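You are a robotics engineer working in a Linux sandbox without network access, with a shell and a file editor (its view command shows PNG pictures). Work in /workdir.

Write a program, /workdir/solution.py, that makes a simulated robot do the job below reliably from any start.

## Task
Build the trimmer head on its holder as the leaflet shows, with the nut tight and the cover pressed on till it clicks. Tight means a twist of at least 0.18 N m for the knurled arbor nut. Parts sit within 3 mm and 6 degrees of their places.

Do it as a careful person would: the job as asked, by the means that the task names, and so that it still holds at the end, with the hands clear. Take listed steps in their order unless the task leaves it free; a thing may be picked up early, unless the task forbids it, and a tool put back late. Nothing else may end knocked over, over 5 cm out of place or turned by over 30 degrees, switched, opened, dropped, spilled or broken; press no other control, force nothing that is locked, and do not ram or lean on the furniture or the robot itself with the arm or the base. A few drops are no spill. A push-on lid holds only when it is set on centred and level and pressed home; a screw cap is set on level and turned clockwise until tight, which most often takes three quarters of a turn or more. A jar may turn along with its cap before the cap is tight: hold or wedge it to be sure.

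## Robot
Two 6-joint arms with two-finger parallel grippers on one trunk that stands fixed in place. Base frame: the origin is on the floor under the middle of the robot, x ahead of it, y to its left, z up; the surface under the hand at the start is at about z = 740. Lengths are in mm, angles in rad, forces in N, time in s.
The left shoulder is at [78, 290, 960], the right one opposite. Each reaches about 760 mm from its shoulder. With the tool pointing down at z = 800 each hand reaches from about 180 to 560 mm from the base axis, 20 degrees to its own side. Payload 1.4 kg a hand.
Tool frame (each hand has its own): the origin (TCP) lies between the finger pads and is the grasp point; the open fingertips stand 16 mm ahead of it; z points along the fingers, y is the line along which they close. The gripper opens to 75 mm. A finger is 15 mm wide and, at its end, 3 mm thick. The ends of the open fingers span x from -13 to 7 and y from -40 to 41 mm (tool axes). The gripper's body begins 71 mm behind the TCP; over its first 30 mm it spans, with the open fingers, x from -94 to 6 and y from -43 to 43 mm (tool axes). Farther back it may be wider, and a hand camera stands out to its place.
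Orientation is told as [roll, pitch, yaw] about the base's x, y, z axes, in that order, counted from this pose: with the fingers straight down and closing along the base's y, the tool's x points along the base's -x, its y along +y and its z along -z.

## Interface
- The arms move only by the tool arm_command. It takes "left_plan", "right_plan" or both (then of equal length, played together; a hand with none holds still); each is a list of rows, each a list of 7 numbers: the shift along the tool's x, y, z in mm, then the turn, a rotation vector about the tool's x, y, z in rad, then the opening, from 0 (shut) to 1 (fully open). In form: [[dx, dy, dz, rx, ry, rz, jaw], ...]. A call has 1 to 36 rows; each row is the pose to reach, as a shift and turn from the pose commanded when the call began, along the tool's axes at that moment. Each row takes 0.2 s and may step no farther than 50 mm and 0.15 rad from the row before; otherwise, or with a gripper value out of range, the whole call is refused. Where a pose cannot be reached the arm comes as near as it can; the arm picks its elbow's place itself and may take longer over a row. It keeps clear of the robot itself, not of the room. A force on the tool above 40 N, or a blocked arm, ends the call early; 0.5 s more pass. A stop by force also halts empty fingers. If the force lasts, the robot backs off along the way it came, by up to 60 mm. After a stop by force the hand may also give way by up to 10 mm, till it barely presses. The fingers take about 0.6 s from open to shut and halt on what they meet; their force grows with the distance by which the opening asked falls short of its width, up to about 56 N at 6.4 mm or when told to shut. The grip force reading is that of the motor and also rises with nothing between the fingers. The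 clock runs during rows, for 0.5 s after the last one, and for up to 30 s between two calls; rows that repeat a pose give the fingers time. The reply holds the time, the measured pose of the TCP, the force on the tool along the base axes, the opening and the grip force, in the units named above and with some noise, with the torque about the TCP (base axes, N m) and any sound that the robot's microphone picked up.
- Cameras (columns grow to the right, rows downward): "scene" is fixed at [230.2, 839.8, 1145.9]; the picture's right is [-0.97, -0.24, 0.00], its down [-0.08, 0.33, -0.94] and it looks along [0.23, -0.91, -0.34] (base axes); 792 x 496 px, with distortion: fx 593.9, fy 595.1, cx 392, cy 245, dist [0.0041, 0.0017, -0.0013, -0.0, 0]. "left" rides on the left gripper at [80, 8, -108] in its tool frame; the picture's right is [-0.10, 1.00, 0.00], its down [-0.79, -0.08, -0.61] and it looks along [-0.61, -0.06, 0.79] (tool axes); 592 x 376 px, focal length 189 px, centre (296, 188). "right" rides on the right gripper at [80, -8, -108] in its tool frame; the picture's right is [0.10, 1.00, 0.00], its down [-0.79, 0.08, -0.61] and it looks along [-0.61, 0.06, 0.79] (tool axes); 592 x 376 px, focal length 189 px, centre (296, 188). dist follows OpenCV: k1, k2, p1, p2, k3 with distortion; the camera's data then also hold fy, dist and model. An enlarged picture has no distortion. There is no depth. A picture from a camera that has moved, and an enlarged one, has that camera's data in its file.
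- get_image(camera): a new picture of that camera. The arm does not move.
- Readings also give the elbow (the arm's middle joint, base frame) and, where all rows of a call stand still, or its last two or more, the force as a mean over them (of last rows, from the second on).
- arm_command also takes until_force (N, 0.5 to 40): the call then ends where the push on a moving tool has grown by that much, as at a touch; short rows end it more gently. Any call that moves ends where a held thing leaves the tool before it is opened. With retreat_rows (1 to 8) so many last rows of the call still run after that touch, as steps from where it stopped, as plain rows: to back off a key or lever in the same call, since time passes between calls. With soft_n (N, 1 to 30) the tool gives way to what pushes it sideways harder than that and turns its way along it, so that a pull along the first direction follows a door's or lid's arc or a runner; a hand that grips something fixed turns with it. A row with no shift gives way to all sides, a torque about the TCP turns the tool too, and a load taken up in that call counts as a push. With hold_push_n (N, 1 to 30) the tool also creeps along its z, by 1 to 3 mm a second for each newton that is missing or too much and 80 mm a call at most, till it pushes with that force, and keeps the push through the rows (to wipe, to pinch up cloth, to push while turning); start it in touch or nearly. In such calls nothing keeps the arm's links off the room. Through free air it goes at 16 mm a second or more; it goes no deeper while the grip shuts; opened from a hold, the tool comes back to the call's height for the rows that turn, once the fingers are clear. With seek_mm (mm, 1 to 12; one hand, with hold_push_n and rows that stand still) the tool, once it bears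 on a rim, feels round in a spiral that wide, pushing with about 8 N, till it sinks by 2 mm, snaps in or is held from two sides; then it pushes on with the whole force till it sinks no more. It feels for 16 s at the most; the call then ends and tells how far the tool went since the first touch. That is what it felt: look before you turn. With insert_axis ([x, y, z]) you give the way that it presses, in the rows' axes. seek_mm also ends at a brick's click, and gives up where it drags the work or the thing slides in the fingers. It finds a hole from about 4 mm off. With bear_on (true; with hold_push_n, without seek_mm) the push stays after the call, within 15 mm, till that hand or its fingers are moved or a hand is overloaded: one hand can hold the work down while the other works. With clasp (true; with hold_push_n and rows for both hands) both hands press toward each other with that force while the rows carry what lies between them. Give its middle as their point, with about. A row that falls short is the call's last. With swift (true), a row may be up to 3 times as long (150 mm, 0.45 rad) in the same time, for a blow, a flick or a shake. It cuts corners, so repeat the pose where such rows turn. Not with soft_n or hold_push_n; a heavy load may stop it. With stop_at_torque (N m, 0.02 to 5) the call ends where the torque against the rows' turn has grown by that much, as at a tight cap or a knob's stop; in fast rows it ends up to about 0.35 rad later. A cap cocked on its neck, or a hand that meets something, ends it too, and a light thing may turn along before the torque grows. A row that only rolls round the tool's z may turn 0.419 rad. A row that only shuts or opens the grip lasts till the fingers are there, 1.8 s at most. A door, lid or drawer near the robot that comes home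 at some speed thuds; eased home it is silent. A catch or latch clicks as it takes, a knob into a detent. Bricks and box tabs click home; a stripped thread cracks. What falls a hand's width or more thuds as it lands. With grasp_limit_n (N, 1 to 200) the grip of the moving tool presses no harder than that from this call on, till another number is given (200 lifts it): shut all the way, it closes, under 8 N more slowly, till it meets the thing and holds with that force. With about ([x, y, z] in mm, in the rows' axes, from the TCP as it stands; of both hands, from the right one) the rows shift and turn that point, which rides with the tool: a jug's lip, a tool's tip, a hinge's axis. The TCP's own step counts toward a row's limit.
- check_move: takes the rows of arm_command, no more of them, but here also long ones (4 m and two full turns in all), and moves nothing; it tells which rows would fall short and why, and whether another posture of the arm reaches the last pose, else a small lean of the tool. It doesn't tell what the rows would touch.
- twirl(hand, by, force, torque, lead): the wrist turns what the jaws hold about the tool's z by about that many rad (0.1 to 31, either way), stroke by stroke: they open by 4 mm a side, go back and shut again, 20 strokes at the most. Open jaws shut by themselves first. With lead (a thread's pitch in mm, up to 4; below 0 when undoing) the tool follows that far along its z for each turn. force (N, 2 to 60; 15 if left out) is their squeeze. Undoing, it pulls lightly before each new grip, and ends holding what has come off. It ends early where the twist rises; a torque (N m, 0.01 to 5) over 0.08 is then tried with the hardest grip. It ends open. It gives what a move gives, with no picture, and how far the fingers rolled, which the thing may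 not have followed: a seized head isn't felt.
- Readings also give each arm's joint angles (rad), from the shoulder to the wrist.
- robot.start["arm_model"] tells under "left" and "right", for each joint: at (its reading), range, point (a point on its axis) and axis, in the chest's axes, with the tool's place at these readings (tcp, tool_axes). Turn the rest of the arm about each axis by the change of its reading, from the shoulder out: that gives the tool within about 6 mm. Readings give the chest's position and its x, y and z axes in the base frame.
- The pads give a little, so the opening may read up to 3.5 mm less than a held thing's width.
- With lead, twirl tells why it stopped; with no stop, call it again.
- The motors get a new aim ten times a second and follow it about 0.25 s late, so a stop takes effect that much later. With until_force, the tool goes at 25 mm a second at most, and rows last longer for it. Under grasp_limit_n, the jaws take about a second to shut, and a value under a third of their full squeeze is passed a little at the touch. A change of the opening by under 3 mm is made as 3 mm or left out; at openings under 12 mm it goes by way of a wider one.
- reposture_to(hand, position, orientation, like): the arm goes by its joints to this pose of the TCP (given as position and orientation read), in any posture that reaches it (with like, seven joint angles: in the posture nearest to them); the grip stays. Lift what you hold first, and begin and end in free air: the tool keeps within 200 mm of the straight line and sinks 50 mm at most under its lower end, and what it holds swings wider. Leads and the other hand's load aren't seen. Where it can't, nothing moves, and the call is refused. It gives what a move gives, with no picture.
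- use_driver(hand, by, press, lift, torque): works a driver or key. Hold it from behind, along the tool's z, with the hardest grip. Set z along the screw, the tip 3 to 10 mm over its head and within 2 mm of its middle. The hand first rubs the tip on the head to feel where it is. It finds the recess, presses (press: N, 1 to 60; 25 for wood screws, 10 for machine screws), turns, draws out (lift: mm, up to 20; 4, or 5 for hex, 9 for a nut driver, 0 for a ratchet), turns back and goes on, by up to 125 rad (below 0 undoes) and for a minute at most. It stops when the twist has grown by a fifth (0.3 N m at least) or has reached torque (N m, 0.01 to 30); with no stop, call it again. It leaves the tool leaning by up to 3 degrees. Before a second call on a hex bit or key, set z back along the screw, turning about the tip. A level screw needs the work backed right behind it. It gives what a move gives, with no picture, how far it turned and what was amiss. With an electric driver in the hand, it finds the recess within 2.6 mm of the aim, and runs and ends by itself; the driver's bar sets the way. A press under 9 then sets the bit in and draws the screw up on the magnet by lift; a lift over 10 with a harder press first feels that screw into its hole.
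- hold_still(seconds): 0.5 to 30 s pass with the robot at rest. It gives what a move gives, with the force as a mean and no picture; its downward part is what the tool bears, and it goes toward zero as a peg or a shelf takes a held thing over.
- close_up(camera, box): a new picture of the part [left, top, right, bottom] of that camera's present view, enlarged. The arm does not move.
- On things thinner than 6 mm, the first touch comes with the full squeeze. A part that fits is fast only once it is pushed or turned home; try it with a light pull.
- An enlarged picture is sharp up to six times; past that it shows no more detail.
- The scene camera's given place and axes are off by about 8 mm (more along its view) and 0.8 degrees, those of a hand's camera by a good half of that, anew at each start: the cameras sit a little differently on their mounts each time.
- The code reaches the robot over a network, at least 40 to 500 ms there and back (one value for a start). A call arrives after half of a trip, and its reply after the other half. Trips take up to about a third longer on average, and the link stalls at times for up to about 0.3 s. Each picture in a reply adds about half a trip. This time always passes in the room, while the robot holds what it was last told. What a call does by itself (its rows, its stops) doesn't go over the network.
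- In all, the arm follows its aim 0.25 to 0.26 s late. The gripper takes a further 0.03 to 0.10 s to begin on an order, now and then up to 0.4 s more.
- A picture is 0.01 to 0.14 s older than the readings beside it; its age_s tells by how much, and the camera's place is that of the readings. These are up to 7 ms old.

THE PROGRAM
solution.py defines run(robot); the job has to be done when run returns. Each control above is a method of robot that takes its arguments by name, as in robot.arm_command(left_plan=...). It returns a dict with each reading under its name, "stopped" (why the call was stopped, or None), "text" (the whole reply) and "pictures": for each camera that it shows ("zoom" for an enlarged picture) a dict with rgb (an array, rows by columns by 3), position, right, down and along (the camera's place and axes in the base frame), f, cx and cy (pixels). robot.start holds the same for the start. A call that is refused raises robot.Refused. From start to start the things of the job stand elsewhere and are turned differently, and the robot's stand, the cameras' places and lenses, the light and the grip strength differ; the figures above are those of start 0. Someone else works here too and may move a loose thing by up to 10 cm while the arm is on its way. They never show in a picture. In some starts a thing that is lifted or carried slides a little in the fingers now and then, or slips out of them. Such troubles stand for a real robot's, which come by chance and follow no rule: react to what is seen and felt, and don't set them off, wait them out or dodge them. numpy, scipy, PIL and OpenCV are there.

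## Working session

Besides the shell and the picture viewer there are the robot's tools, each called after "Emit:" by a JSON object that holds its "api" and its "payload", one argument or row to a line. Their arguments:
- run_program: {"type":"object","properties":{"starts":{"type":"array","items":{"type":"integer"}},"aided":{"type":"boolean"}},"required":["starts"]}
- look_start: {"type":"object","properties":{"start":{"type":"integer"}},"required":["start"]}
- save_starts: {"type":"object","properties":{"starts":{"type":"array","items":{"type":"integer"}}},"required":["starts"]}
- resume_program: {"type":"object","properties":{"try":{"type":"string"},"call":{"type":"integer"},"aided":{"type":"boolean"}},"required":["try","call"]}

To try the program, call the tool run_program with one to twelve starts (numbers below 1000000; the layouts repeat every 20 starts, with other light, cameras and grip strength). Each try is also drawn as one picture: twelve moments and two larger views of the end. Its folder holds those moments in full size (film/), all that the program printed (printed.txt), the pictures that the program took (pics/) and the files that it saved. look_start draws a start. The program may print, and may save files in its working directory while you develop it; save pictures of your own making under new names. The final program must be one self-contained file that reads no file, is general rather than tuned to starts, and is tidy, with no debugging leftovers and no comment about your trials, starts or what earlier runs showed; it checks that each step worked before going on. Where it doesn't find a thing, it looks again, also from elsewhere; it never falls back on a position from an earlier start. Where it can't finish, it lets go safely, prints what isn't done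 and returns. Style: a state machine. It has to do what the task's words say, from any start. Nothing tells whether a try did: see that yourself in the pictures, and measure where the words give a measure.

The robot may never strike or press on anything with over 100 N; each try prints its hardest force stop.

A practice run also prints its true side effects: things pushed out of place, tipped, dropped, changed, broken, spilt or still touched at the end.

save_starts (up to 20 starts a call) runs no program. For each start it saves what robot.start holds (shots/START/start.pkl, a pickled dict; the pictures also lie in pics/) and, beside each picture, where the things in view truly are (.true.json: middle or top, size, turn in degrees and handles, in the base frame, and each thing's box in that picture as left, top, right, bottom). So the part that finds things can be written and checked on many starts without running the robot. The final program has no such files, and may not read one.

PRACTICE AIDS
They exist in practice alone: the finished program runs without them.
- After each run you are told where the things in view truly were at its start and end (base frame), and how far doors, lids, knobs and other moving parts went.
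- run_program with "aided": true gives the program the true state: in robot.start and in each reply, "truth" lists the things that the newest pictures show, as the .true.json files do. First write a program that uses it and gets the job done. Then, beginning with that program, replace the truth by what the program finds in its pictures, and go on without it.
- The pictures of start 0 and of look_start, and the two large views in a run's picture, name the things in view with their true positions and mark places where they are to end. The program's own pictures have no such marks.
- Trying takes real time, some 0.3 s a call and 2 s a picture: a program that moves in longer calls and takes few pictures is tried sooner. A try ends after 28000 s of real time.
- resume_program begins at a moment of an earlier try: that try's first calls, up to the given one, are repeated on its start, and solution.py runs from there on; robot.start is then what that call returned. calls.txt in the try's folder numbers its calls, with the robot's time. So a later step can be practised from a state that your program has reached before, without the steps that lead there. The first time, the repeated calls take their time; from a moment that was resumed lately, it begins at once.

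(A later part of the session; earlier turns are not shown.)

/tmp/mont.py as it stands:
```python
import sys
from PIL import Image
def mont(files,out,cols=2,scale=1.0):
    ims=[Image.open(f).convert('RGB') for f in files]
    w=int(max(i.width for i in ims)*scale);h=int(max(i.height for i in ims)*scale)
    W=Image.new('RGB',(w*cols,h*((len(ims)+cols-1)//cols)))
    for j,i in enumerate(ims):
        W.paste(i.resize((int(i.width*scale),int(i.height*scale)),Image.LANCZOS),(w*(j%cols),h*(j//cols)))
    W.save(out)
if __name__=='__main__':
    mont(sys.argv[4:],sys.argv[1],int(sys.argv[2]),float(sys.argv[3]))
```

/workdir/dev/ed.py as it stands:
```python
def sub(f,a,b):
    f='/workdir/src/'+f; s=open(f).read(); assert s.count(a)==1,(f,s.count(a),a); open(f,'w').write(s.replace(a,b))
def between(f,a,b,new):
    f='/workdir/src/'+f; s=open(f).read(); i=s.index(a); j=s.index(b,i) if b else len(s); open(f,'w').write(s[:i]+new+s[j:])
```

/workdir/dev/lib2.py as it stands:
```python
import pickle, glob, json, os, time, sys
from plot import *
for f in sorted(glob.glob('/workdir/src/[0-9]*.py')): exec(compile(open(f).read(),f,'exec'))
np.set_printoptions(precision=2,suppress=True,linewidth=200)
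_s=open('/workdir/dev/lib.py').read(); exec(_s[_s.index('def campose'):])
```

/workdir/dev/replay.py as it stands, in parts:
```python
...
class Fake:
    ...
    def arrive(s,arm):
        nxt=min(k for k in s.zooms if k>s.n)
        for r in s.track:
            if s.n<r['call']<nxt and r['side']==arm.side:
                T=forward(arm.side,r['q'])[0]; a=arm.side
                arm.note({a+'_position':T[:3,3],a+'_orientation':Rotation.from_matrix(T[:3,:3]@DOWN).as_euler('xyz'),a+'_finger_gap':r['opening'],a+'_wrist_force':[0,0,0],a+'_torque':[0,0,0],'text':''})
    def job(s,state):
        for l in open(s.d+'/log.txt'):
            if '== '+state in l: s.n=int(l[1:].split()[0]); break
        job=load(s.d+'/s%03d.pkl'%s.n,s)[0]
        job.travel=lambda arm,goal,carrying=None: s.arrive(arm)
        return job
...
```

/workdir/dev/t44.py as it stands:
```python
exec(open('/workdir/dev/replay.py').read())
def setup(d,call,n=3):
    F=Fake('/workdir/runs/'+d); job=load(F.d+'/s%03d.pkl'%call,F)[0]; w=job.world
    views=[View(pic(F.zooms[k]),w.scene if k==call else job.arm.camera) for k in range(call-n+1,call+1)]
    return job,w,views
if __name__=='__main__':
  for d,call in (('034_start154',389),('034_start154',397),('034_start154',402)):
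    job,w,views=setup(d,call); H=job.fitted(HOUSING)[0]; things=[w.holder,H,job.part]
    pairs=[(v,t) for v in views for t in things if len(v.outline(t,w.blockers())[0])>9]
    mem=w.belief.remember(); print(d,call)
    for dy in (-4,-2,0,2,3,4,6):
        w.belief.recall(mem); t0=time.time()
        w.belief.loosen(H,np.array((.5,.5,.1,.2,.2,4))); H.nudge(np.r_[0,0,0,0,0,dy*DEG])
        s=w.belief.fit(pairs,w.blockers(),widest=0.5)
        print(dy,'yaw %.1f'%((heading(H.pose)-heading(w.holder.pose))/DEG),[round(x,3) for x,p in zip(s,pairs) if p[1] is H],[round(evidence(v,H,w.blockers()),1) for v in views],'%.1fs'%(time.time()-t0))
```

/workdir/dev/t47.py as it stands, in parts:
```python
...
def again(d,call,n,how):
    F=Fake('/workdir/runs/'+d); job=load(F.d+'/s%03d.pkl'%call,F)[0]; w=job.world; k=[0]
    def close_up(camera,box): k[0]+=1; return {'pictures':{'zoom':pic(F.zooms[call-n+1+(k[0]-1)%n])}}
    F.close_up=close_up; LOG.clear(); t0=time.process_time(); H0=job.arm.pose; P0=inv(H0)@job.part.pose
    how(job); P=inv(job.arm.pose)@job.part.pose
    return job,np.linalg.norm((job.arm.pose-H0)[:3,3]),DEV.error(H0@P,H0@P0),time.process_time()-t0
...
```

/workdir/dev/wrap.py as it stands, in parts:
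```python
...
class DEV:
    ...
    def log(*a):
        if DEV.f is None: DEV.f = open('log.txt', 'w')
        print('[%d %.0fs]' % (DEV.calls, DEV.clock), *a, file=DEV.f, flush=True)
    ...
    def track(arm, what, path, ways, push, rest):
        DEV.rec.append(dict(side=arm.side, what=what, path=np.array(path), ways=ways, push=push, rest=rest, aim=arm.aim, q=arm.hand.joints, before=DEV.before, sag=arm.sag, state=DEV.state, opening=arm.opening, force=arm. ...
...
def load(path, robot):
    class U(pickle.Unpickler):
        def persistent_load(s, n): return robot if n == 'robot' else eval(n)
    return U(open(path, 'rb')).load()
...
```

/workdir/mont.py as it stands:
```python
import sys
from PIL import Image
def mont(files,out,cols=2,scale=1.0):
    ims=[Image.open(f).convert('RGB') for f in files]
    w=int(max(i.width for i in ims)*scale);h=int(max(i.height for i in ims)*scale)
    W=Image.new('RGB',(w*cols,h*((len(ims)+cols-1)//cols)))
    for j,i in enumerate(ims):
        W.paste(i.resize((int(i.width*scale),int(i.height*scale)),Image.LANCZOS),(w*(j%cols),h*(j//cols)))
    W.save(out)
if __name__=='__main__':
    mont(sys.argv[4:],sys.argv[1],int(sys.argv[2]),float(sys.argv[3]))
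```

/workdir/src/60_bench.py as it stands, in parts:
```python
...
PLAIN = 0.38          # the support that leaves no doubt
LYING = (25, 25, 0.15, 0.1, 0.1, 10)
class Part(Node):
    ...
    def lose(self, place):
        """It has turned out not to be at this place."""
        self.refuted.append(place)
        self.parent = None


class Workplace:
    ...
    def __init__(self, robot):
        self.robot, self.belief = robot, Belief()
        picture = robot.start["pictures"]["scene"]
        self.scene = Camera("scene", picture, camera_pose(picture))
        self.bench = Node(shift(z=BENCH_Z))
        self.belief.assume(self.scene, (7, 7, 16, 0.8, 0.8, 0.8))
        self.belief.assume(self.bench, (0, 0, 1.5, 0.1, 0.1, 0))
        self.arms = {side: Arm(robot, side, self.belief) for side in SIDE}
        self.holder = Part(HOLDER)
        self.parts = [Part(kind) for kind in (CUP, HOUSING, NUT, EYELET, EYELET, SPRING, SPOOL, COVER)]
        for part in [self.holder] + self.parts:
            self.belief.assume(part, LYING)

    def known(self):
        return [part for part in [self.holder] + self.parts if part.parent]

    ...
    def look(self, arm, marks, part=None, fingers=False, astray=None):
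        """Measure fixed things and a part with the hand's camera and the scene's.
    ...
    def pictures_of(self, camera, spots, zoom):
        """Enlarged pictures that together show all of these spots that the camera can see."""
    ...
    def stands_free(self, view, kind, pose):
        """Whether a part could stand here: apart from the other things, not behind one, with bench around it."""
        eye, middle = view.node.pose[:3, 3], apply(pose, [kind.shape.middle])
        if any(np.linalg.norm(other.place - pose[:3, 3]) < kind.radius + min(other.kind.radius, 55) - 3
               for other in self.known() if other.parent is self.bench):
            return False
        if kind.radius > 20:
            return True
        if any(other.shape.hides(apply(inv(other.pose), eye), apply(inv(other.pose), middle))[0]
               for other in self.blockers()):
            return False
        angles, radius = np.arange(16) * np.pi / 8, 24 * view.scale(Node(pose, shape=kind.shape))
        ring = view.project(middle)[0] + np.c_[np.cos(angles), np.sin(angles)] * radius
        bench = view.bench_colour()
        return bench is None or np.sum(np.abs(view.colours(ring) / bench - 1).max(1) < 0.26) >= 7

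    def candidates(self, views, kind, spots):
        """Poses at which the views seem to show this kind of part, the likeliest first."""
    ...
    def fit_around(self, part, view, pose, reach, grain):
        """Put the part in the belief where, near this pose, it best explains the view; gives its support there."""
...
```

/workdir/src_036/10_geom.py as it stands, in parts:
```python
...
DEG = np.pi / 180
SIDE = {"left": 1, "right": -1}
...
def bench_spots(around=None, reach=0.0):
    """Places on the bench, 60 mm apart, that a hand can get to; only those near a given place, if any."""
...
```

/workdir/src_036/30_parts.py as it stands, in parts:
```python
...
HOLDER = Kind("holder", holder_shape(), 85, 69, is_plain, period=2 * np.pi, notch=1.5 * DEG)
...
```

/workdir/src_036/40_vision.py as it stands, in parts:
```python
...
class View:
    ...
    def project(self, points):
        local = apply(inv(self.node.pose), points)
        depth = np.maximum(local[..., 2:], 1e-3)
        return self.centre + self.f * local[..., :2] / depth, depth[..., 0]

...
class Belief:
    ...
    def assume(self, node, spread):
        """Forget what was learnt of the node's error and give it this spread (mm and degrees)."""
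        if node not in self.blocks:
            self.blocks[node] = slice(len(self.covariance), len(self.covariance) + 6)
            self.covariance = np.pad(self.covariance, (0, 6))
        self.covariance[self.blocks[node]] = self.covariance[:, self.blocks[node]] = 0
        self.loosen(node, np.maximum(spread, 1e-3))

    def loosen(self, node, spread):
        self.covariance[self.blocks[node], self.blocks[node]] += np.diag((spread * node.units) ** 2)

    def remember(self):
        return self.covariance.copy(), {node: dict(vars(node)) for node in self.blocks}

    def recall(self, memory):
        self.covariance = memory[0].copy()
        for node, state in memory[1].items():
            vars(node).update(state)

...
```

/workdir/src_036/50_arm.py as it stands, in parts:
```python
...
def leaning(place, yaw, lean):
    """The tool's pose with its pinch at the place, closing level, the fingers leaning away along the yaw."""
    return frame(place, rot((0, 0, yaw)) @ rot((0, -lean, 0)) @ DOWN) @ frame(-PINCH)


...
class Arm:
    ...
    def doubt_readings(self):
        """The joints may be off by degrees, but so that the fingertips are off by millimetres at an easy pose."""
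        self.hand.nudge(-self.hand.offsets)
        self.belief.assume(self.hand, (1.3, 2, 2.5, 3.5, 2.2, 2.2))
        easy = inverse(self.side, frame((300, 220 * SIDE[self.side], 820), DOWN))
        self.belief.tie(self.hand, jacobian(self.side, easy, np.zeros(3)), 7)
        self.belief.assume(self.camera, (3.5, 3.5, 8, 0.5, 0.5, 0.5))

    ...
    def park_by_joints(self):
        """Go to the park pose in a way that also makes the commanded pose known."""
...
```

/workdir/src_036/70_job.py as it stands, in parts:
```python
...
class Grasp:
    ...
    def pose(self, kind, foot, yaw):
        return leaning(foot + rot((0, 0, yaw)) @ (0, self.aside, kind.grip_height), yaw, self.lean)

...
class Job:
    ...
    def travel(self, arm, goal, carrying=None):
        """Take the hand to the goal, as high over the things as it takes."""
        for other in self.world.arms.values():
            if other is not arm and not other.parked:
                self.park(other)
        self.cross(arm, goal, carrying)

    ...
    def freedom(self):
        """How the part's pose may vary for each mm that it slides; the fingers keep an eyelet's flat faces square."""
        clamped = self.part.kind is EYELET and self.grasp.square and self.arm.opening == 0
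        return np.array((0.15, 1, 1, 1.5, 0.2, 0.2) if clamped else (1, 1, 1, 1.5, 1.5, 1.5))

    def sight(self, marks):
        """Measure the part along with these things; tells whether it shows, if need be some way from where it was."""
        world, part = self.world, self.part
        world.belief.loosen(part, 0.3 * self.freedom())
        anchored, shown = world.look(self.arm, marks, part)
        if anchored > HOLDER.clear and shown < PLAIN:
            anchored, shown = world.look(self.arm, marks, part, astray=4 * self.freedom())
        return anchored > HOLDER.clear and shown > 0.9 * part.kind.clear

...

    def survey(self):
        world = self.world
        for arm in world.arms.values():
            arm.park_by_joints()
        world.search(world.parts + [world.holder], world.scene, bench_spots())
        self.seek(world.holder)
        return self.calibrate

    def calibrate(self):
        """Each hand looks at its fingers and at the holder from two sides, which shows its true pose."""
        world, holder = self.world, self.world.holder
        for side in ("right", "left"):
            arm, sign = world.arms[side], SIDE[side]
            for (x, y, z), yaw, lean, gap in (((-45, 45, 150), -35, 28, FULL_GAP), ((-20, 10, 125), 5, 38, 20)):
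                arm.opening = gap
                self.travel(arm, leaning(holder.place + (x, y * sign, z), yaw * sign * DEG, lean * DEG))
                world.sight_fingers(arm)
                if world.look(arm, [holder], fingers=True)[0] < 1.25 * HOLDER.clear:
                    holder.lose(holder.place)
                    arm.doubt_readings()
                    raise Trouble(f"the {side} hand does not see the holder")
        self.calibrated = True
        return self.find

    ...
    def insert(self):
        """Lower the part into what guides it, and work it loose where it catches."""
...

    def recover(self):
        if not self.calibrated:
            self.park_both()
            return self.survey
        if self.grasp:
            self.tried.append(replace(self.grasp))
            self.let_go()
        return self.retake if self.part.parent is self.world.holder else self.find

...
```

View /tmp/m.jpg

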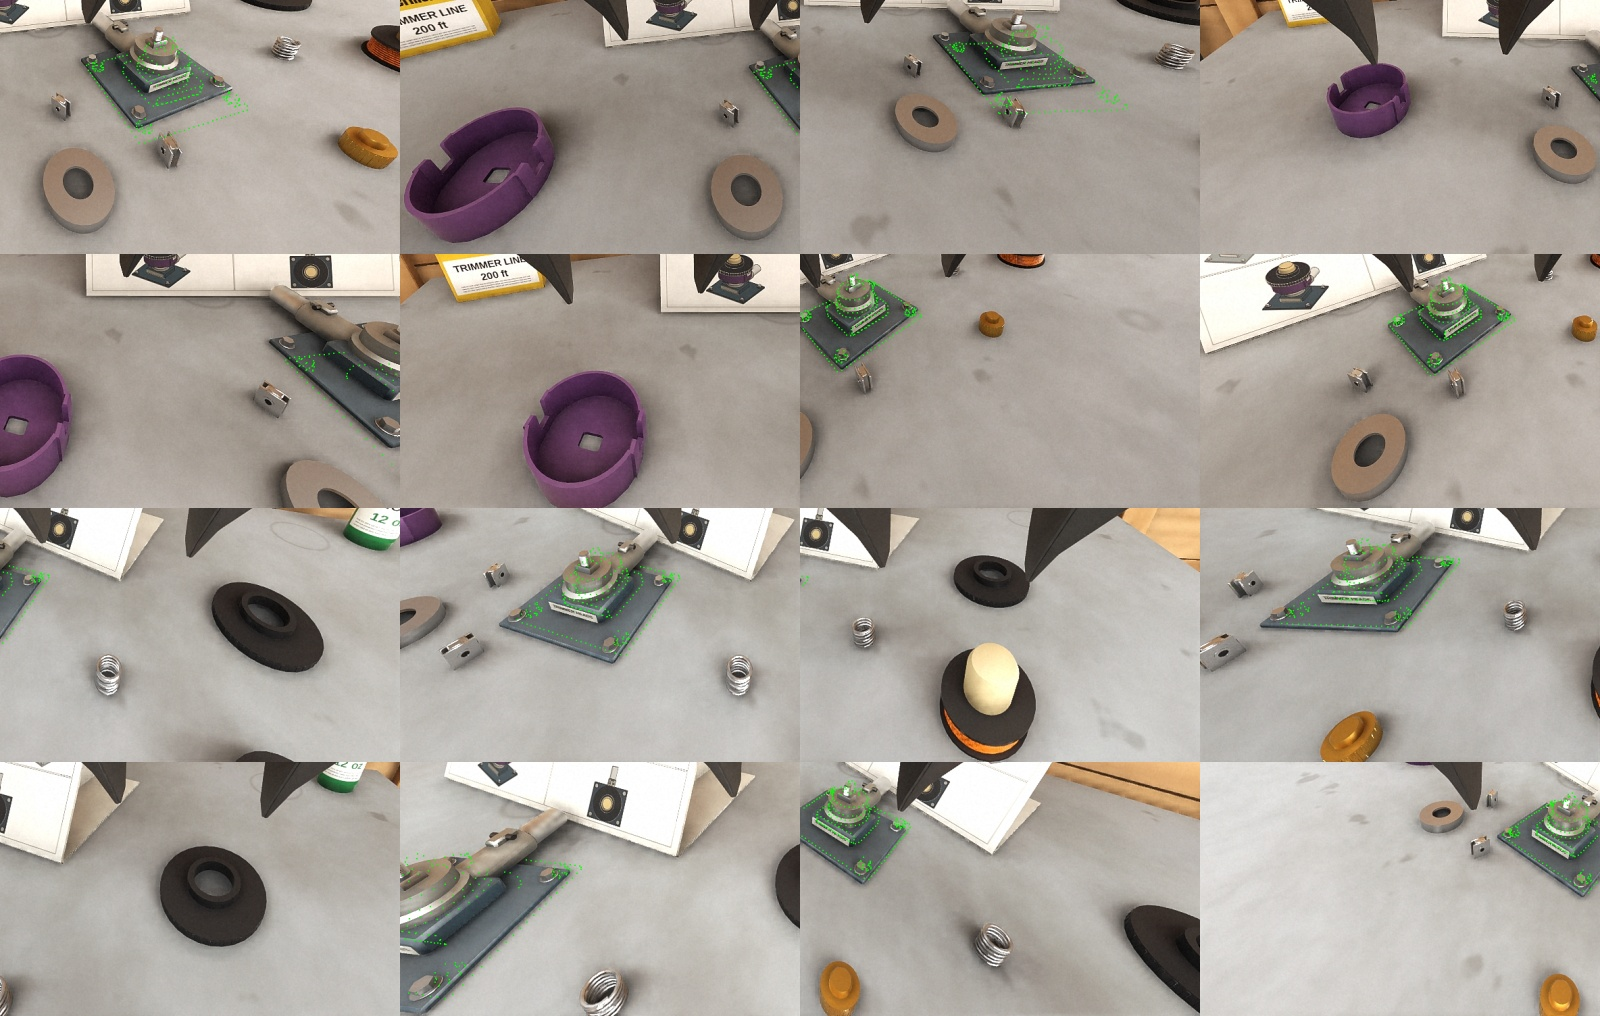

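```bash
cd /workdir && PYTHONPATH=dev python - <<'EOF'
from ed import *
sub('60_bench.py',"""        if any(np.linalg.norm(other.place - pose[:3, 3]) < kind.radius + min(other.kind.radius, 55) - 3
""","""        if any(np.linalg.norm(other.place - pose[:3, 3]) < min(kind.radius, 55) + min(other.kind.radius, 55) - 3
""")
sub('60_bench.py',"""            self.belief.assume(part, LYING)

    def known""","""            self.belief.assume(part, LYING)
        self.blank = self.belief.remember()

    def known""")
sub('70_job.py',"""                    holder.lose(holder.place)
                    arm.doubt_readings()
""","")
sub('70_job.py',"""    def survey(self):
        world = self.world
""","""    def survey(self):
        \"\"\"Begin with nothing known, and find the things with the hands out of the way.\"\"\"
        world = self.world
        world.belief.recall(world.blank)
""")
sub('70_job.py',"""                self.travel(arm, leaning(holder.place + (x, y * sign, z), yaw * sign * DEG, lean * DEG))
""","""                vantage = holder.place + (x, (y + 15 * self.setbacks) * sign, z)
                self.travel(arm, leaning(vantage, yaw * sign * DEG, lean * DEG))
""")
EOF
cat > dev/t52.py <<'EOF'
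exec(open('/workdir/dev/replay.py').read())
f=Fake('/workdir/runs/036_start218'); job=f.job('survey'); w=job.world
DEV.log=staticmethod(lambda *a:print(*a))
for side,n in (('left',38),('left',45),('left',50),('left',56),('right',63),('right',71),('right',77),('right',83)):
    arm=w.arms[side]; f.n=n; f.arrive(arm)
    spots=bench_spots(arm.pose[:3,3],230); views=w.pictures_of(arm.camera,spots,2.0)
    c=w.candidates(views,HOLDER,spots[np.abs(spots[:,1])<200])
    m=w.belief.remember()
    view=min(views,key=lambda v: np.abs(v.project(c[0][:3,3])[0] / v.size - 0.5).max())
    w.fit_around(w.holder,view,c[0],6,1.0); w.belief.recall(m)
EOF
python dev/t52.py | cut -c1-170
```

```text
candidates holder left [(0.19, [570.0, -2.0]), (0.16, [570.0, -2.0]), (0.15, [570.0, 0.0]), (0.13, [570.0, 0.0]), (0.09, [772.0, 142.0])]
    guess holder yaw 3 support 0.63 evidence 156.9 tint 1.00 [567.2    2.41 739.86]
candidates holder left [(0.18, [580.0, 4.0]), (0.07, [558.0, 28.0]), (0.06, [560.0, 44.0]), (0.06, [570.0, 30.0]), (0.06, [654.0, 80.0])]
    guess holder yaw 4 support 0.62 evidence 146.4 tint 1.00 [574.89  10.48 739.87]
candidates holder left [(0.09, [564.0, 22.0]), (0.08, [584.0, 3.0]), (0.08, [778.0, 141.0]), (0.08, [506.0, 74.0]), (0.08, [549.0, 38.0])]
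    guess holder yaw -34 support 0.09 evidence 4.7 tint 1.00 [570.41  15.58 739.97]
candidates holder left [(0.18, [555.0, 0.0]), (0.18, [555.0, 0.0]), (0.08, [626.0, -15.0]), (0.08, [654.0, -38.0]), (0.07, [630.0, -3.0])]
    guess holder yaw 3 support 0.60 evidence 152.2 tint 1.00 [557.53   3.09 739.88]
candidates holder right [(0.2, [542.0, 8.0]), (0.16, [540.0, 6.0]), (0.09, [447.0, 112.0]), (0.09, [548.0, 0.0]), (0.09, [536.0, 0.0])]
    guess holder yaw 1 support 0.58 evidence 144.7 tint 1.00 [540.11  -1.84 739.92]
candidates holder right [(0.1, [544.0, 0.0]), (0.08, [538.0, 0.0]), (0.07, [654.0, -76.0]), (0.07, [378.0, -24.0]), (0.07, [376.0, -146.0])]
    guess holder yaw 2 support 0.57 evidence 140.4 tint 1.00 [533.49   1.92 740.01]
candidates holder right [(0.1, [526.0, -14.0]), (0.09, [500.0, -39.0]), (0.08, [534.0, -34.0]), (0.08, [498.0, -30.0]), (0.07, [504.0, -69.0])]
    guess holder yaw 18 support 0.13 evidence 12.1 tint 1.00 [545.59  18.19 739.8 ]
candidates holder right [(0.19, [543.0, 3.0]), (0.13, [540.0, 0.0]), (0.12, [543.0, 0.0]), (0.1, [540.0, 2.0]), (0.08, [378.0, -100.0])]
    guess holder yaw 1 support 0.53 evidence 94.5 tint 1.00 [544.42  -2.34 739.94]
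```

```bash
cd /workdir && grep -v "guess\|track\|wind" runs/036_start200/log.txt | awk -F'[][ ]' '($2>=100 && $2<=120) || ($2>=610 && $2<=745)' | cut -c1-190
```

```text
[101 320s]   v037 confirmed l:hous 100
[103 320s]   v038 1/2 l:hous 45 | s:hous 40,f 59
[103 320s] plan spool housing left [ -0.2  -8.5  28.  -46.3   0.  -48. ]
[106 326s]   v039 0/1 l:hous 45 | s:hous 40,f 45
[106 326s] == take:housing
[108 334s]    settle 1 h 0.7 [-0.07 -0.24] [-0.74 -1.74 -3.28  1.   -0.07  0.3 ]
[108 334s] grip error [ 0.3 -0.2  0.7 -0.1 -0.  -0.2] [-1.1  0.5  0.6]
[110 337s] gap 3.6 [-1.64  0.17 -0.17]
[113 339s]   v040 0/1 l:hous 44 | s:hous 43
[113 339s] in hand [-2.8  0.8 -1.1  1.1 -0.   2.3] 3.6
[113 339s] == carry:housing
[118 348s]   v041 0/12 l:hold 21,hous 12 | s:hold 48,hous 36
[118 348s] 
[118 348s] SETBACK the spool housing is not where it should be
[118 348s] == recover:housing
[120 348s]   v042 0/1 l:hous 7 | s:hous 31
[610 1618s]    settle 7 h 1.0 [-7.02 -4.03] [  3.7   -1.44 -17.22   7.97  -3.65   5.68]
[612 1618s]   v108 0/1 r:hold 54,hous 50,spoo 55 | s:hold 52,hous 49,spoo 49
[612 1618s] watch h 89.0 [-6.36 -3.61] tilt 2.0 [-1.6  0.1 -0.7]
[620 1653s]    settle 7 h 1.0 [-4.25 -2.67] [  3.7   -1.44 -17.22   7.97  -3.65   5.68]
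[622 1653s]   v109 0/1 r:hold 55,hous 46,spoo 57 | s:hold 52,hous 48,spoo 51
[622 1653s] watch h 89.0 [-4.11 -2.97] tilt 1.3 [ 3.9  2.1 -0.5]
[630 1688s]    settle 7 h -0.0 [-5.12 -2.95] [  3.7   -1.44 -17.22   7.97  -3.65   5.68]
[632 1688s]   v110 0/1 r:hold 55,hous 46,spoo 60 | s:hold 53,hous 47,spoo 49
[632 1688s] watch h 88.2 [-4.25 -2.23] tilt 1.1 [0.6 0.6 0. ]
[632 1688s] == insert:spool
[633 1692s] sunk h 87.2 5.0 [-2.78 -1.74  0.92]
[634 1698s] wiggled h 86.7 5.0 [0.49 0.34 2.44]
[635 1700s] lower h 86.6 4.0 [-3.78 -2.06  2.72]
[636 1706s] wiggled h 86.6 5.1 [1.49 1.15 4.07]
[638 1706s]   v111 0/1 r:hold 56,hous 44,spoo 60 | s:hold 52,hous 48,spoo 51
[638 1706s] watch h 88.0 [-2.86 -3.13] tilt 0.6 [1.49 1.15 4.07]
[638 1706s] == lift_off:spool
[641 1709s]   v112 0/1 r:hold 56,hous 45,spoo 60 | s:hold 53,hous 48,spoo 51
[641 1709s] watch h 88.0 [-3.46 -3.52] tilt 0.7 [ 1.48  0.93 -1.51]
[641 1709s] == align:spool
[651 1747s]    settle 7 h -0.4 [-4.64 -2.99] [  3.7   -1.44 -17.22   7.97  -3.65   5.68]
[653 1747s]   v113 0/1 r:hold 54,hous 47,spoo 58 | s:hold 52,hous 48,spoo 50
[653 1747s] watch h 88.4 [-4.43 -2.55] tilt 1.3 [ 0.5  0.2 -1.8]
[661 1782s]    settle 7 h -0.9 [-4.26 -2.45] [  3.7   -1.44 -17.22   7.97  -3.65   5.68]
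[663 1782s]   v114 0/1 r:hold 57,hous 48,spoo 57 | s:hold 53,hous 49,spoo 52
[663 1782s] watch h 90.5 [-5.04 -3.  ] tilt 1.4 [-2.8 -1.5 -2.6]
[671 1816s]    settle 7 h 1.0 [-5.1  -3.03] [  3.7   -1.44 -17.22   7.97  -3.65   5.68]
[673 1816s]   v115 0/1 r:hold 55,hous 47,spoo 60 | s:hold 52,hous 48,spoo 49
[673 1816s] watch h 88.1 [-4.22 -2.79] tilt 1.5 [2.6 1.4 0.1]
[681 1851s]    settle 7 h -1.1 [-4.35 -2.12] [  3.7   -1.44 -17.22   7.97  -3.65   5.68]
[683 1851s]   v116 0/1 r:hold 56,hous 48,spoo 59 | s:hold 52,hous 49,spoo 52
[683 1851s] watch h 89.2 [-4.84 -3.14] tilt 1.3 [ 2.6  0.8 -0.4]
[683 1851s] == insert:spool
[684 1855s] sunk h 87.4 5.6 [0.26 0.2  1.42]
[685 1861s] wiggled h 87.0 5.9 [-1.79 -1.14  0.93]
[687 1861s]   v117 0/1 r:hold 56,hous 46,spoo 60 | s:hold 53,hous 49,spoo 51
[687 1861s] watch h 88.1 [-3.77 -3.36] tilt 0.5 [-1.79 -1.14  0.93]
[687 1861s] == lift_off:spool
[690 1865s]   v118 0/1 r:hold 55,hous 47,spoo 60 | s:hold 53,hous 48,spoo 49
[690 1865s] watch h 88.6 [-4.06 -3.56] tilt 0.6 [-1.22 -1.03 -2.01]
[690 1865s] == align:spool
[700 1903s]    settle 7 h -5.3 [-5.59 -3.69] [  3.7   -1.44 -17.22   7.97  -3.65   5.68]
[702 1903s]   v119 0/1 r:hold 54,hous 43,spoo 40 | s:hold 51,hous 44,spoo 33
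[702 1903s] watch h 80.2 [-6.13 -4.11] tilt 0.3 [ 6.4  3.7 -0.7]
[710 1938s]    settle 7 h -9.4 [-4.49 -2.89] [  3.7   -1.44 -17.22   7.97  -3.65   5.68]
[712 1938s]   v120 0/1 r:hold 54,hous 44,spoo 43 | s:hold 53,hous 46,spoo 35
[712 1938s] watch h 87.0 [-5.83 -3.49] tilt 0.2 [ 0.3  0.5 -0.7]
[720 1972s]    settle 7 h -20.6 [-7.28 -4.12] [  3.7   -1.44 -17.22   7.97  -3.65   5.68]
[722 1972s]   v121 0/1 r:hold 53,hous 47,spoo 24 | s:hold 51,hous 44,spoo 17
[724 1972s]   v122 1/2 r:hold 50,hous 47,spoo 64 | s:hold 50,hous 48,spoo 60
[724 1972s] watch h 70.2 [-3.85 -2.48] tilt 5.7 [4.2 3.1 5.8]
[732 2010s]    settle 7 h -16.4 [-9.37 -5.36] [  3.7   -1.44 -17.22   7.97  -3.65   5.68]
[734 2010s]   v123 0/1 r:hold 53,hous 49,spoo 25 | s:hold 51,hous 44,spoo 15
[736 2010s]   v124 1/2 r:hold 53,hous 50,spoo 62 | s:hold 51,hous 45,spoo 58
[736 2010s] watch h 74.7 [-5.32 -2.55] tilt 12.0 [-0.1 -0.2  3.2]
[736 2010s] == insert:spool
[737 2016s] sunk h 77.4 1.5 [ 0.42  0.4  -0.27]
[737 2016s] 
[737 2016s] SETBACK a pose is out of reach
[737 2016s] == recover:spool
[739 2016s]   v125 0/1 r:spoo 61 | s:spoo 54
[742 2025s]   reply: ['heard: thud', 'stopped in row 4 (right hand): the held thing left the tool; the commanded pose is now the measured one']
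[742 2025s] 
[742 2025s] SETBACK stopped in row 4 (right hand): the held thing left the tool; the commanded pose is now the measured one
[742 2025s] == recover:spool
[745 2032s] == find:spool
```

```bash
cd /workdir && grep -v "guess\|track\|wind" runs/036_start200/log.txt | awk -F'[][ ]' '($2>=15 && $2<=48) || ($2>=500 && $2<=610) || ($2>=745 && $2<=790)' | cut -c1-170 | grep -v "== \|^\[[0-9]* [0-9]*s\] $"| head -110
```

```text
[16 98s]   v010  r:f 79,f 68
[18 98s]   v011 0/1 r:hold 53 | s:hold 51,f 80,f 79
[20 104s]   v012  r:f 71,f 74
[22 104s]   v013 0/1 r:hold 48 | s:hold 50,f 71
[26 117s]   v014  l:f 66,f 69
[28 117s]   v015 0/1 l:hold 52 | s:hold 52,f 84,f 67
[30 122s]   v016  l:f 66,f 70
[32 122s]   v017 0/1 l:hold 49 | s:hold 50,f 65,f 66
[32 122s] plan guard cup left [  1.5 -30.   28.    0.    0.  -30. ]
[35 129s]   v018 confirmed l:cup 100
[37 129s]   v019 0/1 l:cup 41 | s:cup 46,f 38,f 64
[37 129s] plan guard cup left [  0. -30.  28.   0.   0. -30.]
[40 134s]   v020 0/1 l:cup 43 | s:cup 41,f 36,f 50
[44 150s]    settle 3 h -0.9 [-0.22  0.01] [-0.49 -1.47 -3.57  1.96 -0.78 -1.16]
[44 150s] grip error [-0.6  0.2 -0.9  0.1  0.   0.2] [-0.1 -0.3 -0.5]
[46 153s] gap 55.7 [-0.61  0.53  0.15]
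[47 155s]   reply: ['stopped in row 5 (left hand): the held thing left the tool; the commanded pose is now the measured one']
[47 155s] SETBACK stopped in row 5 (left hand): the held thing left the tool; the commanded pose is now the measured one
[500 1317s]    settle 7 h -0.3 [-3.11 -2.62] [  0.76  -1.76 -18.82   7.22  -4.09   0.58]
[503 1317s]   v092 0/1 r:hold 54,hous 45,spri 35 | r:hous 45,spri 31 | s:hold 48,hous 42,spri 34
[506 1317s]   v093 0/4 r:hold 54,hous 45,spri 36 | r:hous 44,spri 31 | s:hold 47,hous 42,spri 34
[506 1317s] watch h 77.7 [-2.09 -1.42] tilt 0.3 [1.  1.6 0.8]
[507 1326s] sunk h 73.3 1.7 [2.19 1.41 0.22]
[508 1327s] lower h 72.9 2.0 [-3.94 -2.79 -0.03]
[509 1333s] wiggled h 70.4 2.4 [-0.12 -0.12  1.28]
[512 1333s]   v094 0/1 r:hold 55,hous 44,spri 38 | r:hous 45,spri 37 | s:hold 47,hous 43,spri 38
[512 1333s] watch h 71.1 [-1.28 -0.5 ] tilt 0.9 [-0.12 -0.12  1.28]
[517 1339s]   v095 0/1 r:hold 52,hous 47,spri 43 | r:hous 41,spri 33 | s:hold 50,hous 45,spri 36
[517 1339s] watch h 71.5 [-1.17 -0.48] tilt 0.9 [-0.88 -0.79 -1.16]
[517 1339s] plan wound spool right [ 1.6  0.  34.   0.   0.  30. ]
[521 1349s]   v096 confirmed r:spoo 100
[523 1349s]   v097 0/1 r:spoo 62 | s:spoo 56,f 66
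[523 1349s] plan wound spool right [ 0.1  0.  34.   0.   0.  30. ]
[526 1353s]   v098 0/1 r:spoo 62 | s:spoo 57,f 65
[530 1370s]    settle 3 h -0.1 [-0.26 -0.35] [  3.7   -1.44 -17.22   7.97  -3.65   5.68]
[530 1370s] grip error [-0.3 -0.3 -0.1 -0.   0.   0. ] [-1.2 -0.5  0. ]
[532 1375s] gap 38.9 [1.02 0.31 0.16]
[535 1377s]   v099 0/1 r:spoo 56 | s:spoo 53
[535 1377s] in hand [ 0.   0.1 -0.5 -0.1  0.  -0.2] 38.9
[539 1383s]   v100 0/1 r:hold 55,hous 49,spoo 56 | s:hold 54,hous 48,spoo 58
[539 1383s] watch h 108.3 [-12.66   1.24] tilt 1.7 [-5.03 -3.34 -2.03]
[549 1422s]    settle 7 h 1.5 [-3.93 -1.87] [  3.7   -1.44 -17.22   7.97  -3.65   5.68]
[551 1422s]   v101 0/1 r:hold 56,hous 46,spoo 56 | s:hold 52,hous 47,spoo 51
[551 1422s] watch h 89.3 [-3.67 -3.15] tilt 0.7 [ 1.1  0.5 -1.1]
[559 1457s]    settle 7 h 2.5 [-4.54 -2.74] [  3.7   -1.44 -17.22   7.97  -3.65   5.68]
[561 1457s]   v102 0/1 r:hold 54,hous 47,spoo 56 | s:hold 52,hous 47,spoo 52
[561 1457s] watch h 89.6 [-3.96 -3.18] tilt 0.8 [ 0.8  0.2 -1.4]
[569 1492s]    settle 7 h -0.8 [-3.27 -2.67] [  3.7   -1.44 -17.22   7.97  -3.65   5.68]
[571 1492s]   v103 0/1 r:hold 55,hous 49,spoo 56 | s:hold 53,hous 47,spoo 51
[571 1492s] watch h 89.5 [-4.37 -2.03] tilt 0.9 [ 2.1  2.  -0.9]
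[579 1526s]    settle 7 h -0.8 [-4.56 -2.34] [  3.7   -1.44 -17.22   7.97  -3.65   5.68]
[581 1526s]   v104 0/1 r:hold 54,hous 49,spoo 61 | s:hold 52,hous 47,spoo 51
[581 1526s] watch h 86.1 [-4.6  -2.39] tilt 1.0 [-1.1  0.3 -2. ]
[582 1530s] sunk h 80.7 5.6 [1.83 0.84 0.09]
[583 1532s] lower h 70.0 6.0 [-1.45 -1.14  0.93]
[584 1535s] lower h 69.3 5.7 [-0.56  0.28  6.88]
[585 1541s] wiggled h 69.8 5.8 [-3.29 -1.68  1.22]
[587 1541s]   v105 0/1 r:hold 57,hous 46,spoo 54 | s:hold 50,hous 47,spoo 52
[587 1541s] watch h 70.9 [-4.19 -2.18] tilt 0.5 [-3.29 -1.68  1.22]
[590 1545s]   v106 0/1 r:hold 56,hous 48,spoo 60 | s:hold 52,hous 48,spoo 50
[590 1545s] watch h 87.5 [-5.84 -2.45] tilt 0.6 [ 0.46 -0.07 -2.76]
[600 1583s]    settle 7 h -1.4 [-4.36 -2.11] [  3.7   -1.44 -17.22   7.97  -3.65   5.68]
[602 1583s]   v107 0/1 r:hold 55,hous 46,spoo 59 | s:hold 52,hous 48,spoo 51
[602 1583s] watch h 88.2 [-5.48 -4.69] tilt 1.9 [6.4 3.8 1.8]
[610 1618s]    settle 7 h 1.0 [-7.02 -4.03] [  3.7   -1.44 -17.22   7.97  -3.65   5.68]
[748 2032s] candidates wound spool scene [(0.08, [518.0, -300.0])]
[749 2032s] candidates spool cover scene [(0.27, [620.0, -276.0]), (0.08, [525.0, -260.0]), (0.08, [554.0, -267.0]), (0.08, [562.0, -362.0]), (0.07, [508.0, -300.0])]
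[750 2032s]   v126 confirmed s:cove 100
[753 2045s] candidates wound spool left [(0.1, [600.0, -90.0]), (0.09, [630.0, -52.0])]
[758 2052s] candidates wound spool left []
[761 2057s] candidates wound spool left []
[766 2064s] candidates wound spool left [(0.15, [630.0, -32.0]), (0.1, [610.0, -66.0]), (0.1, [642.0, -64.0]), (0.04, [472.0, -174.0])]
[767 2064s]   v127 confirmed l:spoo 100
[767 2064s] plan wound spool right [10.6 72.  49.   0.   0.  30. ]
[772 2082s] SETBACK the wound spool is not where it was seen
[778 2091s] candidates wound spool scene [(0.26, [530.0, -274.0]), (0.08, [519.0, -300.0])]
[780 2091s] candidates spool cover scene [(0.28, [620.0, -274.0]), (0.09, [526.0, -260.0]), (0.08, [554.0, -266.0]), (0.07, [560.0, -362.0]), (0.07, [508.0, -300.0])]
[781 2091s]   v128 confirmed s:cove 100
[784 2106s] candidates wound spool left [(0.09, [594.0, -90.0])]
[788 2112s] candidates wound spool left []
```

```bash
cd /workdir && python mont.py /tmp/m.jpg 1 0.9 runs/036_start200/v041.jpg runs/036_start200/v108.jpg runs/036_start200/v124.jpg
```

```text
(no output)
```

View /tmp/m.jpg

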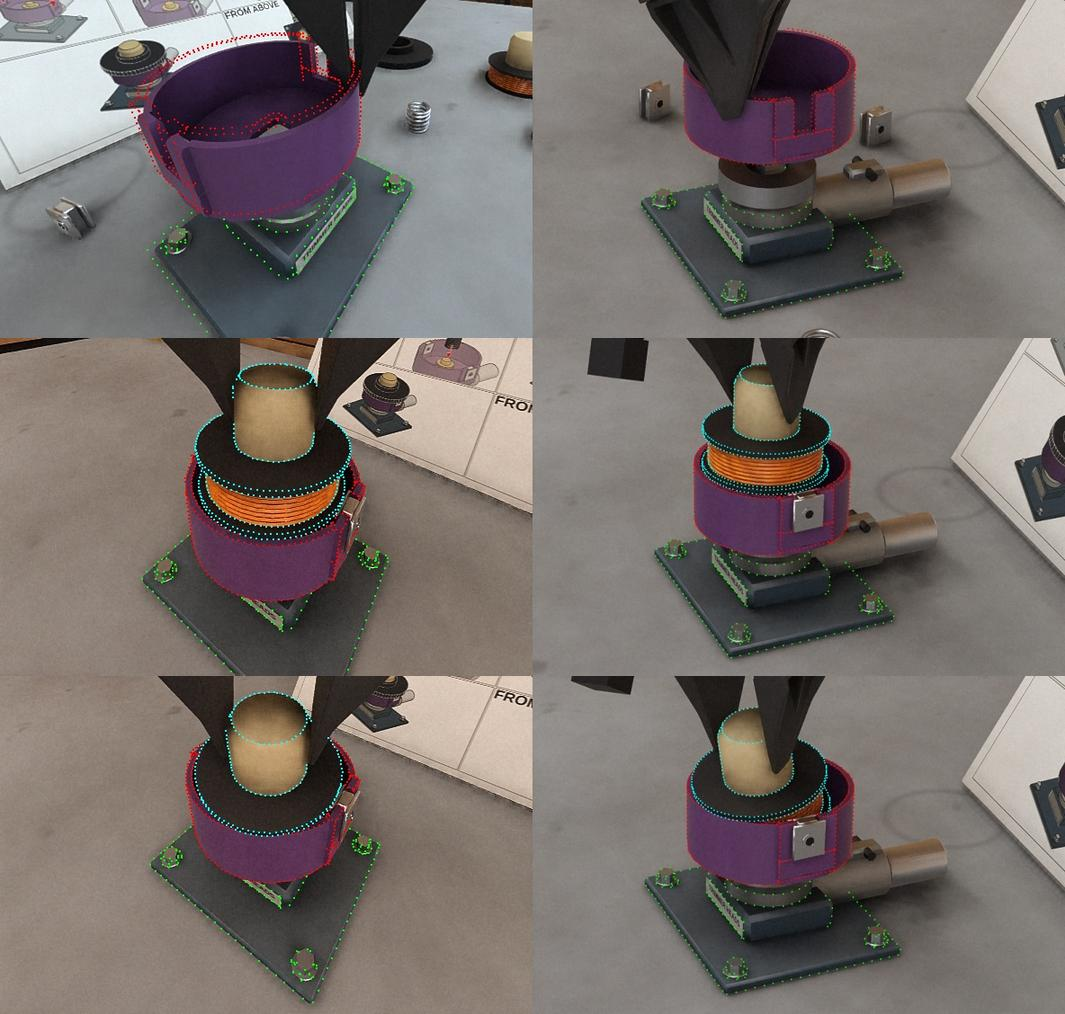

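```bash
cd /workdir && cat > dev/t53.py <<'EOF'
exec(open('/workdir/dev/replay.py').read())
tr=pickle.load(open('/workdir/runs/%s/track.pkl'%sys.argv[1],'rb'))
last=None
for r,n in zip(tr,tr[1:]+[None]):
    if r['side']==sys.argv[2] and r['what']=='shake' and (n is None or n['what']!='shake'):
        print(r['call'],r['state'][:14].ljust(14),'q',r['q'].round(2),'aim-q',((r['aim']-r['q'])*1000).round().astype(int))
EOF
python dev/t53.py 036_start200 right | awk 'NR<=22 || NR>30'; grep "reply" runs/036_start200/log.txt | cut -c1-200; grep "plan" runs/036_start200/log.txt | cut -c1-100
```

```text
443 take:spring    q [0.4  0.79 1.68 0.19 1.78 0.34] aim-q [  1  -3 -18   6  -5   1]
500 align:spring   q [0.56 1.04 0.83 0.8  1.61 0.02] aim-q [  2  21 -47  32  -2  -1]
530 take:spool     q [ 0.07  0.39  2.26 -0.09  1.63  0.04] aim-q [  4  -1 -18   8  -3   6]
579 align:spool    q [0.56 0.93 0.9  0.79 1.6  0.03] aim-q [  0   8 -57  29  -3  -1]
630 align:spool    q [0.55 0.98 0.79 0.88 1.59 0.03] aim-q [  0  11 -54  26  -3   0]
681 align:spool    q [0.55 1.01 0.73 0.93 1.59 0.03] aim-q [  1  16 -54  22  -3   0]
732 align:spool    q [0.55 1.18 0.44 1.19 1.59 0.03] aim-q [  2  99 -96 231   4  -1]
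843 take:spool     q [-0.01  0.57  1.98 -0.03  1.4  -0.27] aim-q [-2 -4 -2 -5  0 -1]
880 take:spool     q [ 0.14  0.6   1.9   0.1   1.32 -0.42] aim-q [ 0 -5 -2  3  0  2]
897 align:spool    q [0.56 0.87 1.01 0.68 1.61 0.03] aim-q [  1  -9  -8 -11   2   2]
920 take:cover     q [0.04 0.93 1.4  0.23 1.62 0.03] aim-q [ 0  0 -2 -2  1  0]
935 align:cover    q [0.56 0.86 1.02 0.65 1.61 0.03] aim-q [ 0 -2  0 -9  1  0]
[47 155s]   reply: ['stopped in row 5 (left hand): the held thing left the tool; the commanded pose is now the measured one']
[742 2025s]   reply: ['heard: thud', 'stopped in row 4 (right hand): the held thing left the tool; the commanded pose is now the measured one']
[953 2450s]   reply: ['heard: snap']
[32 122s] plan guard cup left [  1.5 -30.   28.    0.    0.  -30. ]
[37 129s] plan guard cup left [  0. -30.  28.   0.   0. -30.]
[62 164s] plan guard cup left [  1.5 -48.   28.    0.    0.  -30. ]
[67 253s] plan guard cup left [  0. -48.  28.   0.   0. -30.]
[97 310s] plan spool housing left [  1.3  -8.3  28.  -46.3   0.  -48. ]
[103 320s] plan spool housing left [ -0.2  -8.5  28.  -46.3   0.  -48. ]
[130 375s] plan spool housing left [  1.5 -24.7  25.  -46.3   0.  -66. ]
[135 381s] plan spool housing left [ -0.  -24.6  25.  -46.3   0.  -66. ]
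[164 437s] plan arbor nut left [  1.7 -54.   34.    0.    0.  -30. ]
[170 446s] plan arbor nut left [  0.2 -54.   34.    0.    0.  -30. ]
[347 971s] plan line eyelet left [ 2.5 23.6 37.   0.   0.   0.5]
[353 980s] plan line eyelet left [ 1.  22.2 37.   0.   0.   0.6]
[385 1032s] plan line eyelet left [  4.    0.1  40.    0.  -18.    2.7]
[390 1040s] plan line eyelet left [  2.5  -1.   40.    0.  -18.    2.7]
[426 1101s] plan spool spring right [ 1.8  0.  31.   0.   0.  30. ]
[433 1116s] plan spool spring right [ 0.3  0.  31.   0.   0.  30. ]
[517 1339s] plan wound spool right [ 1.6  0.  34.   0.   0.  30. ]
[523 1349s] plan wound spool right [ 0.1  0.  34.   0.   0.  30. ]
[767 2064s] plan wound spool right [10.6 72.  49.   0.   0.  30. ]
[797 2123s] plan wound spool right [ 7. 72. 49.  0.  0. 30.]
[831 2196s] plan wound spool right [ 1.7 18.  34.   0.   0.  30. ]
[835 2202s] plan wound spool right [ 0.2 18.  34.   0.   0.  30. ]
[861 2275s] plan wound spool right [  1.7 -18.   34.    0.    0.   30. ]
[871 2287s] plan wound spool right [ 1.8 36.  34.   0.   0.  30. ]
[875 2301s] plan wound spool right [ 0.3 36.  34.   0.   0.  30. ]
[909 2370s] plan spool cover right [ 1.5  0.  34.   0.   0.  30. ]
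[914 2378s] plan spool cover right [-0.  0. 34.  0.  0. 30.]
```

```bash
cd /workdir && cat > dev/t54.py <<'EOF'
exec(open('/workdir/dev/replay.py').read())
for d in sorted(glob.glob('/workdir/runs/03*_*')):
    if not os.path.exists(d+'/track.pkl'): continue
    tr=pickle.load(open(d+'/track.pkl','rb'))
    stops=[(int(l[1:].split()[0]),'L' if '(left' in l else 'R') for l in open(d+'/log.txt') if 'reply' in l and 'commanded pose is now' in l]
    out=[]
    for side in SIDE:
        rs=[r for r in tr if r['side']==side and r['what']=='shake' and r['state'].split(':')[1] in('spring','eyelet','nut','cover','spool') and r['state'].startswith('align')]
        if rs: out.append('%s %s'%(side[0],(np.median([r['aim']-r['q'] for r in rs],0)*1000).round().astype(int)))
    if stops or d[-1] in '05': print(d[14:],stops,*out)
EOF
python dev/t54.py
```

```text
030_start45 [(51, 'R'), (451, 'R'), (515, 'R')] l [ 0 -1 -2 -3  0  0] r [ 0 -6 -6 -3 -1  0]
030_start50 [(478, 'R')] l [ 0 -1  1 -4  2  0] r [ 0 -3 -3 -5  1  0]
030_start53 [(416, 'R'), (490, 'R')] l [-2 -5 -4  0  2  4] r [ 0 -6 -3 -6  0  1]
030_start55 [] r [ 0 -5 -7 -6 -2  0]
031_start55 [] l [ 1 -3 -2 -1  2  2] r [ 0 -5 -5 -4 -1  1]
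031_start56 [(48, 'L')] l [ 0  0 -3 -1  1  2] r [ 0 -6 -7 -7  0  1]
031_start60 [(425, 'R')] l [-1 -1 -3 -3  0  0] r [ 0 -4 -7 -8 -1  0]
031_start75 [(436, 'L')] l [ 0  0 -1 -4  1  1] r [-5 -2  5 -8 -6 13]
033_start105 [] l [ 0  3 -4  2  2  0] r [ 0 -5 -6 -4  1  1]
033_start115 [] l [ 0 -2 -2  0  3  2] r [-1 -6 -6 -6 -2  1]
034_start120 [] l [ 0 -2 -4 -1  2  2] r [ 0 -4 -5 -7  1  1]
034_start130 [(290, 'R')] l [  1   6 -32  12   1   3] r [ 0 -2 -6 -5  0  1]
034_start131 [(48, 'R')] l [ 0 -2 -1 -1  2  1] r [ 0 -2 -6 -1  0  0]
034_start139 [(429, 'R'), (510, 'R')] l [ 1 -7 -5 -6  2  2] r [ 0 -2 -3 -3 -1  0]
034_start154 [(489, 'R')] l [  1 -19  32 -19   2  -7] r [ 0 -2 -4 -2  1  0]
034_start155 [] l [ 0  0  1 -1  2  2] r [ 0 -6 -7 -4 -1  0]
036_start200 [(47, 'L'), (742, 'R')] l [ 0 -4 -3 -3 -1  1] r [  0  13 -54  21  -3   0]
036_start210 [] l [ 1  1 -3  0  2 -1] r [ 1 -8 -5 -6  1  0]
036_start215 [(307, 'L')] l [ 0 -5 -1 -4  1  0] r [ 0 -4 -3 -6  0  0]
```

```bash
cd /workdir && PYTHONPATH=dev python - <<'EOF'
from ed import *
sub('70_job.py',"""    def recover(self):
        if not self.calibrated:
""","""    def recover(self):
        for arm in self.world.arms.values():
            if arm.parked:
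                arm.park_by_joints()    # a stop changes the commanded pose of the idle arm, too
        if not self.calibrated:
""")
sub('70_job.py',"""        anchored, shown = world.look(self.arm, marks, part)
        if anchored > HOLDER.clear and shown < PLAIN:
""","""        before = world.belief.remember()
        anchored, shown = world.look(self.arm, marks, part)
        if anchored < PLAIN:
            world.belief.recall(before)
            world.belief.loosen(part, 4 * self.freedom())
            anchored, shown = world.look(self.arm, marks, part)
        if anchored > HOLDER.clear and shown < PLAIN:
""")
EOF
cat dev/t47.py; cat runs/03[346]*/log.txt | grep -o "[lr]:hold [0-9]*," | grep -o "[0-9]*" | sort -n | uniq -c | head -22 | tr '\n' ';'
```

```text
# replay the looks at the ends of states with the new fitting
__name__='x'; exec(open('/workdir/dev/t44.py').read())
def again(d,call,n,how):
    F=Fake('/workdir/runs/'+d); job=load(F.d+'/s%03d.pkl'%call,F)[0]; w=job.world; k=[0]
    def close_up(camera,box): k[0]+=1; return {'pictures':{'zoom':pic(F.zooms[call-n+1+(k[0]-1)%n])}}
    F.close_up=close_up; LOG.clear(); t0=time.process_time(); H0=job.arm.pose; P0=inv(H0)@job.part.pose
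    how(job); P=inv(job.arm.pose)@job.part.pose
    return job,np.linalg.norm((job.arm.pose-H0)[:3,3]),DEV.error(H0@P,H0@P0),time.process_time()-t0
if sys.argv[1]=='approach':
  for d in sorted(glob.glob('/workdir/runs/034_*')):
    prev=''
    for l in open(d+'/log.txt'):
        if '== take' in l and ',f ' in prev.replace(':f',',f'):
            call=int(l[1:].split()[0]); job,dh,dp,t=again(d.split('/')[-1],call,2,lambda j:j.world.look(j.arm,[],j.part,fingers=True))
            if DEV.trials!='0/1': print(d[-3:],call,prev.split('x1')[-1].strip(),'=>',DEV.trials,fmt(LOG[-1]),'hand %.1f'%dh,dp[:3],'%.1fs'%t)
        prev=l
else:
  for d in sorted(glob.glob('/workdir/runs/034_*')):
    last=None;n=0
    for l in open(d+'/log.txt'):
        if re.search(r' v\d\d\d x',l): last=l
        if '== '+sys.argv[1] in l and last.split()[0]==l.split()[0] and n<2:
            n+=1; call=int(l[1:].split()[0]); small=l.split(':')[-1].strip() in('nut','eyelet','spring'); marks='hold' in last
            job,dh,dp,t=again(d.split('/')[-1],call,2+(small and marks),lambda j:j.sight(([j.world.holder]+j.fitted(HOUSING))*marks))
            if len(LOG)>1: print(d[-3:],call,*[fmt({p:s for p,s in x.items() if p[1] is job.part})+' =>' for x in LOG],DEV.trials,'hand %.1f'%dh,dp,'%.1fs'%t)
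      2 0;      2 6;      1 7;      2 10;      2 11;      4 12;      5 13;     13 14;      8 15;     11 16;     25 17;     17 18;     19 19;     17 20;     20 21;     20 22;     22 23;     11 24;     15 25;     15 26;     11 27;     11 28;
```

```bash
cd /workdir && for d in runs/03[346]*; do [ $d = runs/036_start218 ] || cat $d/log.txt; done | grep -o "[lr]:hold [0-9]*," | grep -o "[0-9]*" | sort -n | uniq -c | head -14 | tr -s ' ' | tr '\n' ';'; cat > /tmp/x.py <<'EOF'
import sys; sys.path.insert(0,'/workdir/dev')
s=open('/workdir/dev/t47.py').read(); exec(s[:s.index("if sys.argv[1]=='approach'")])
job,dh,dp,t=again('036_start200',118,2,lambda j:j.sight([j.world.holder]))
print([fmt(x) for x in LOG],DEV.trials,dh,dp,t)
EOF
python /tmp/x.py
```

```text
 2 0; 2 6; 1 7; 2 10; 2 11; 4 12; 5 13; 13 14; 8 15; 11 16; 25 17; 17 18; 19 19; 17 20;['lh 32,lh 12,sh 49,sh 36', 'lh 52,lh 45,sh 49,sh 47'] 1/2 5.292806864861816 [ 1.6 -1.7 -5.8 -1.5  0.2  0.4] 12.144879812
```

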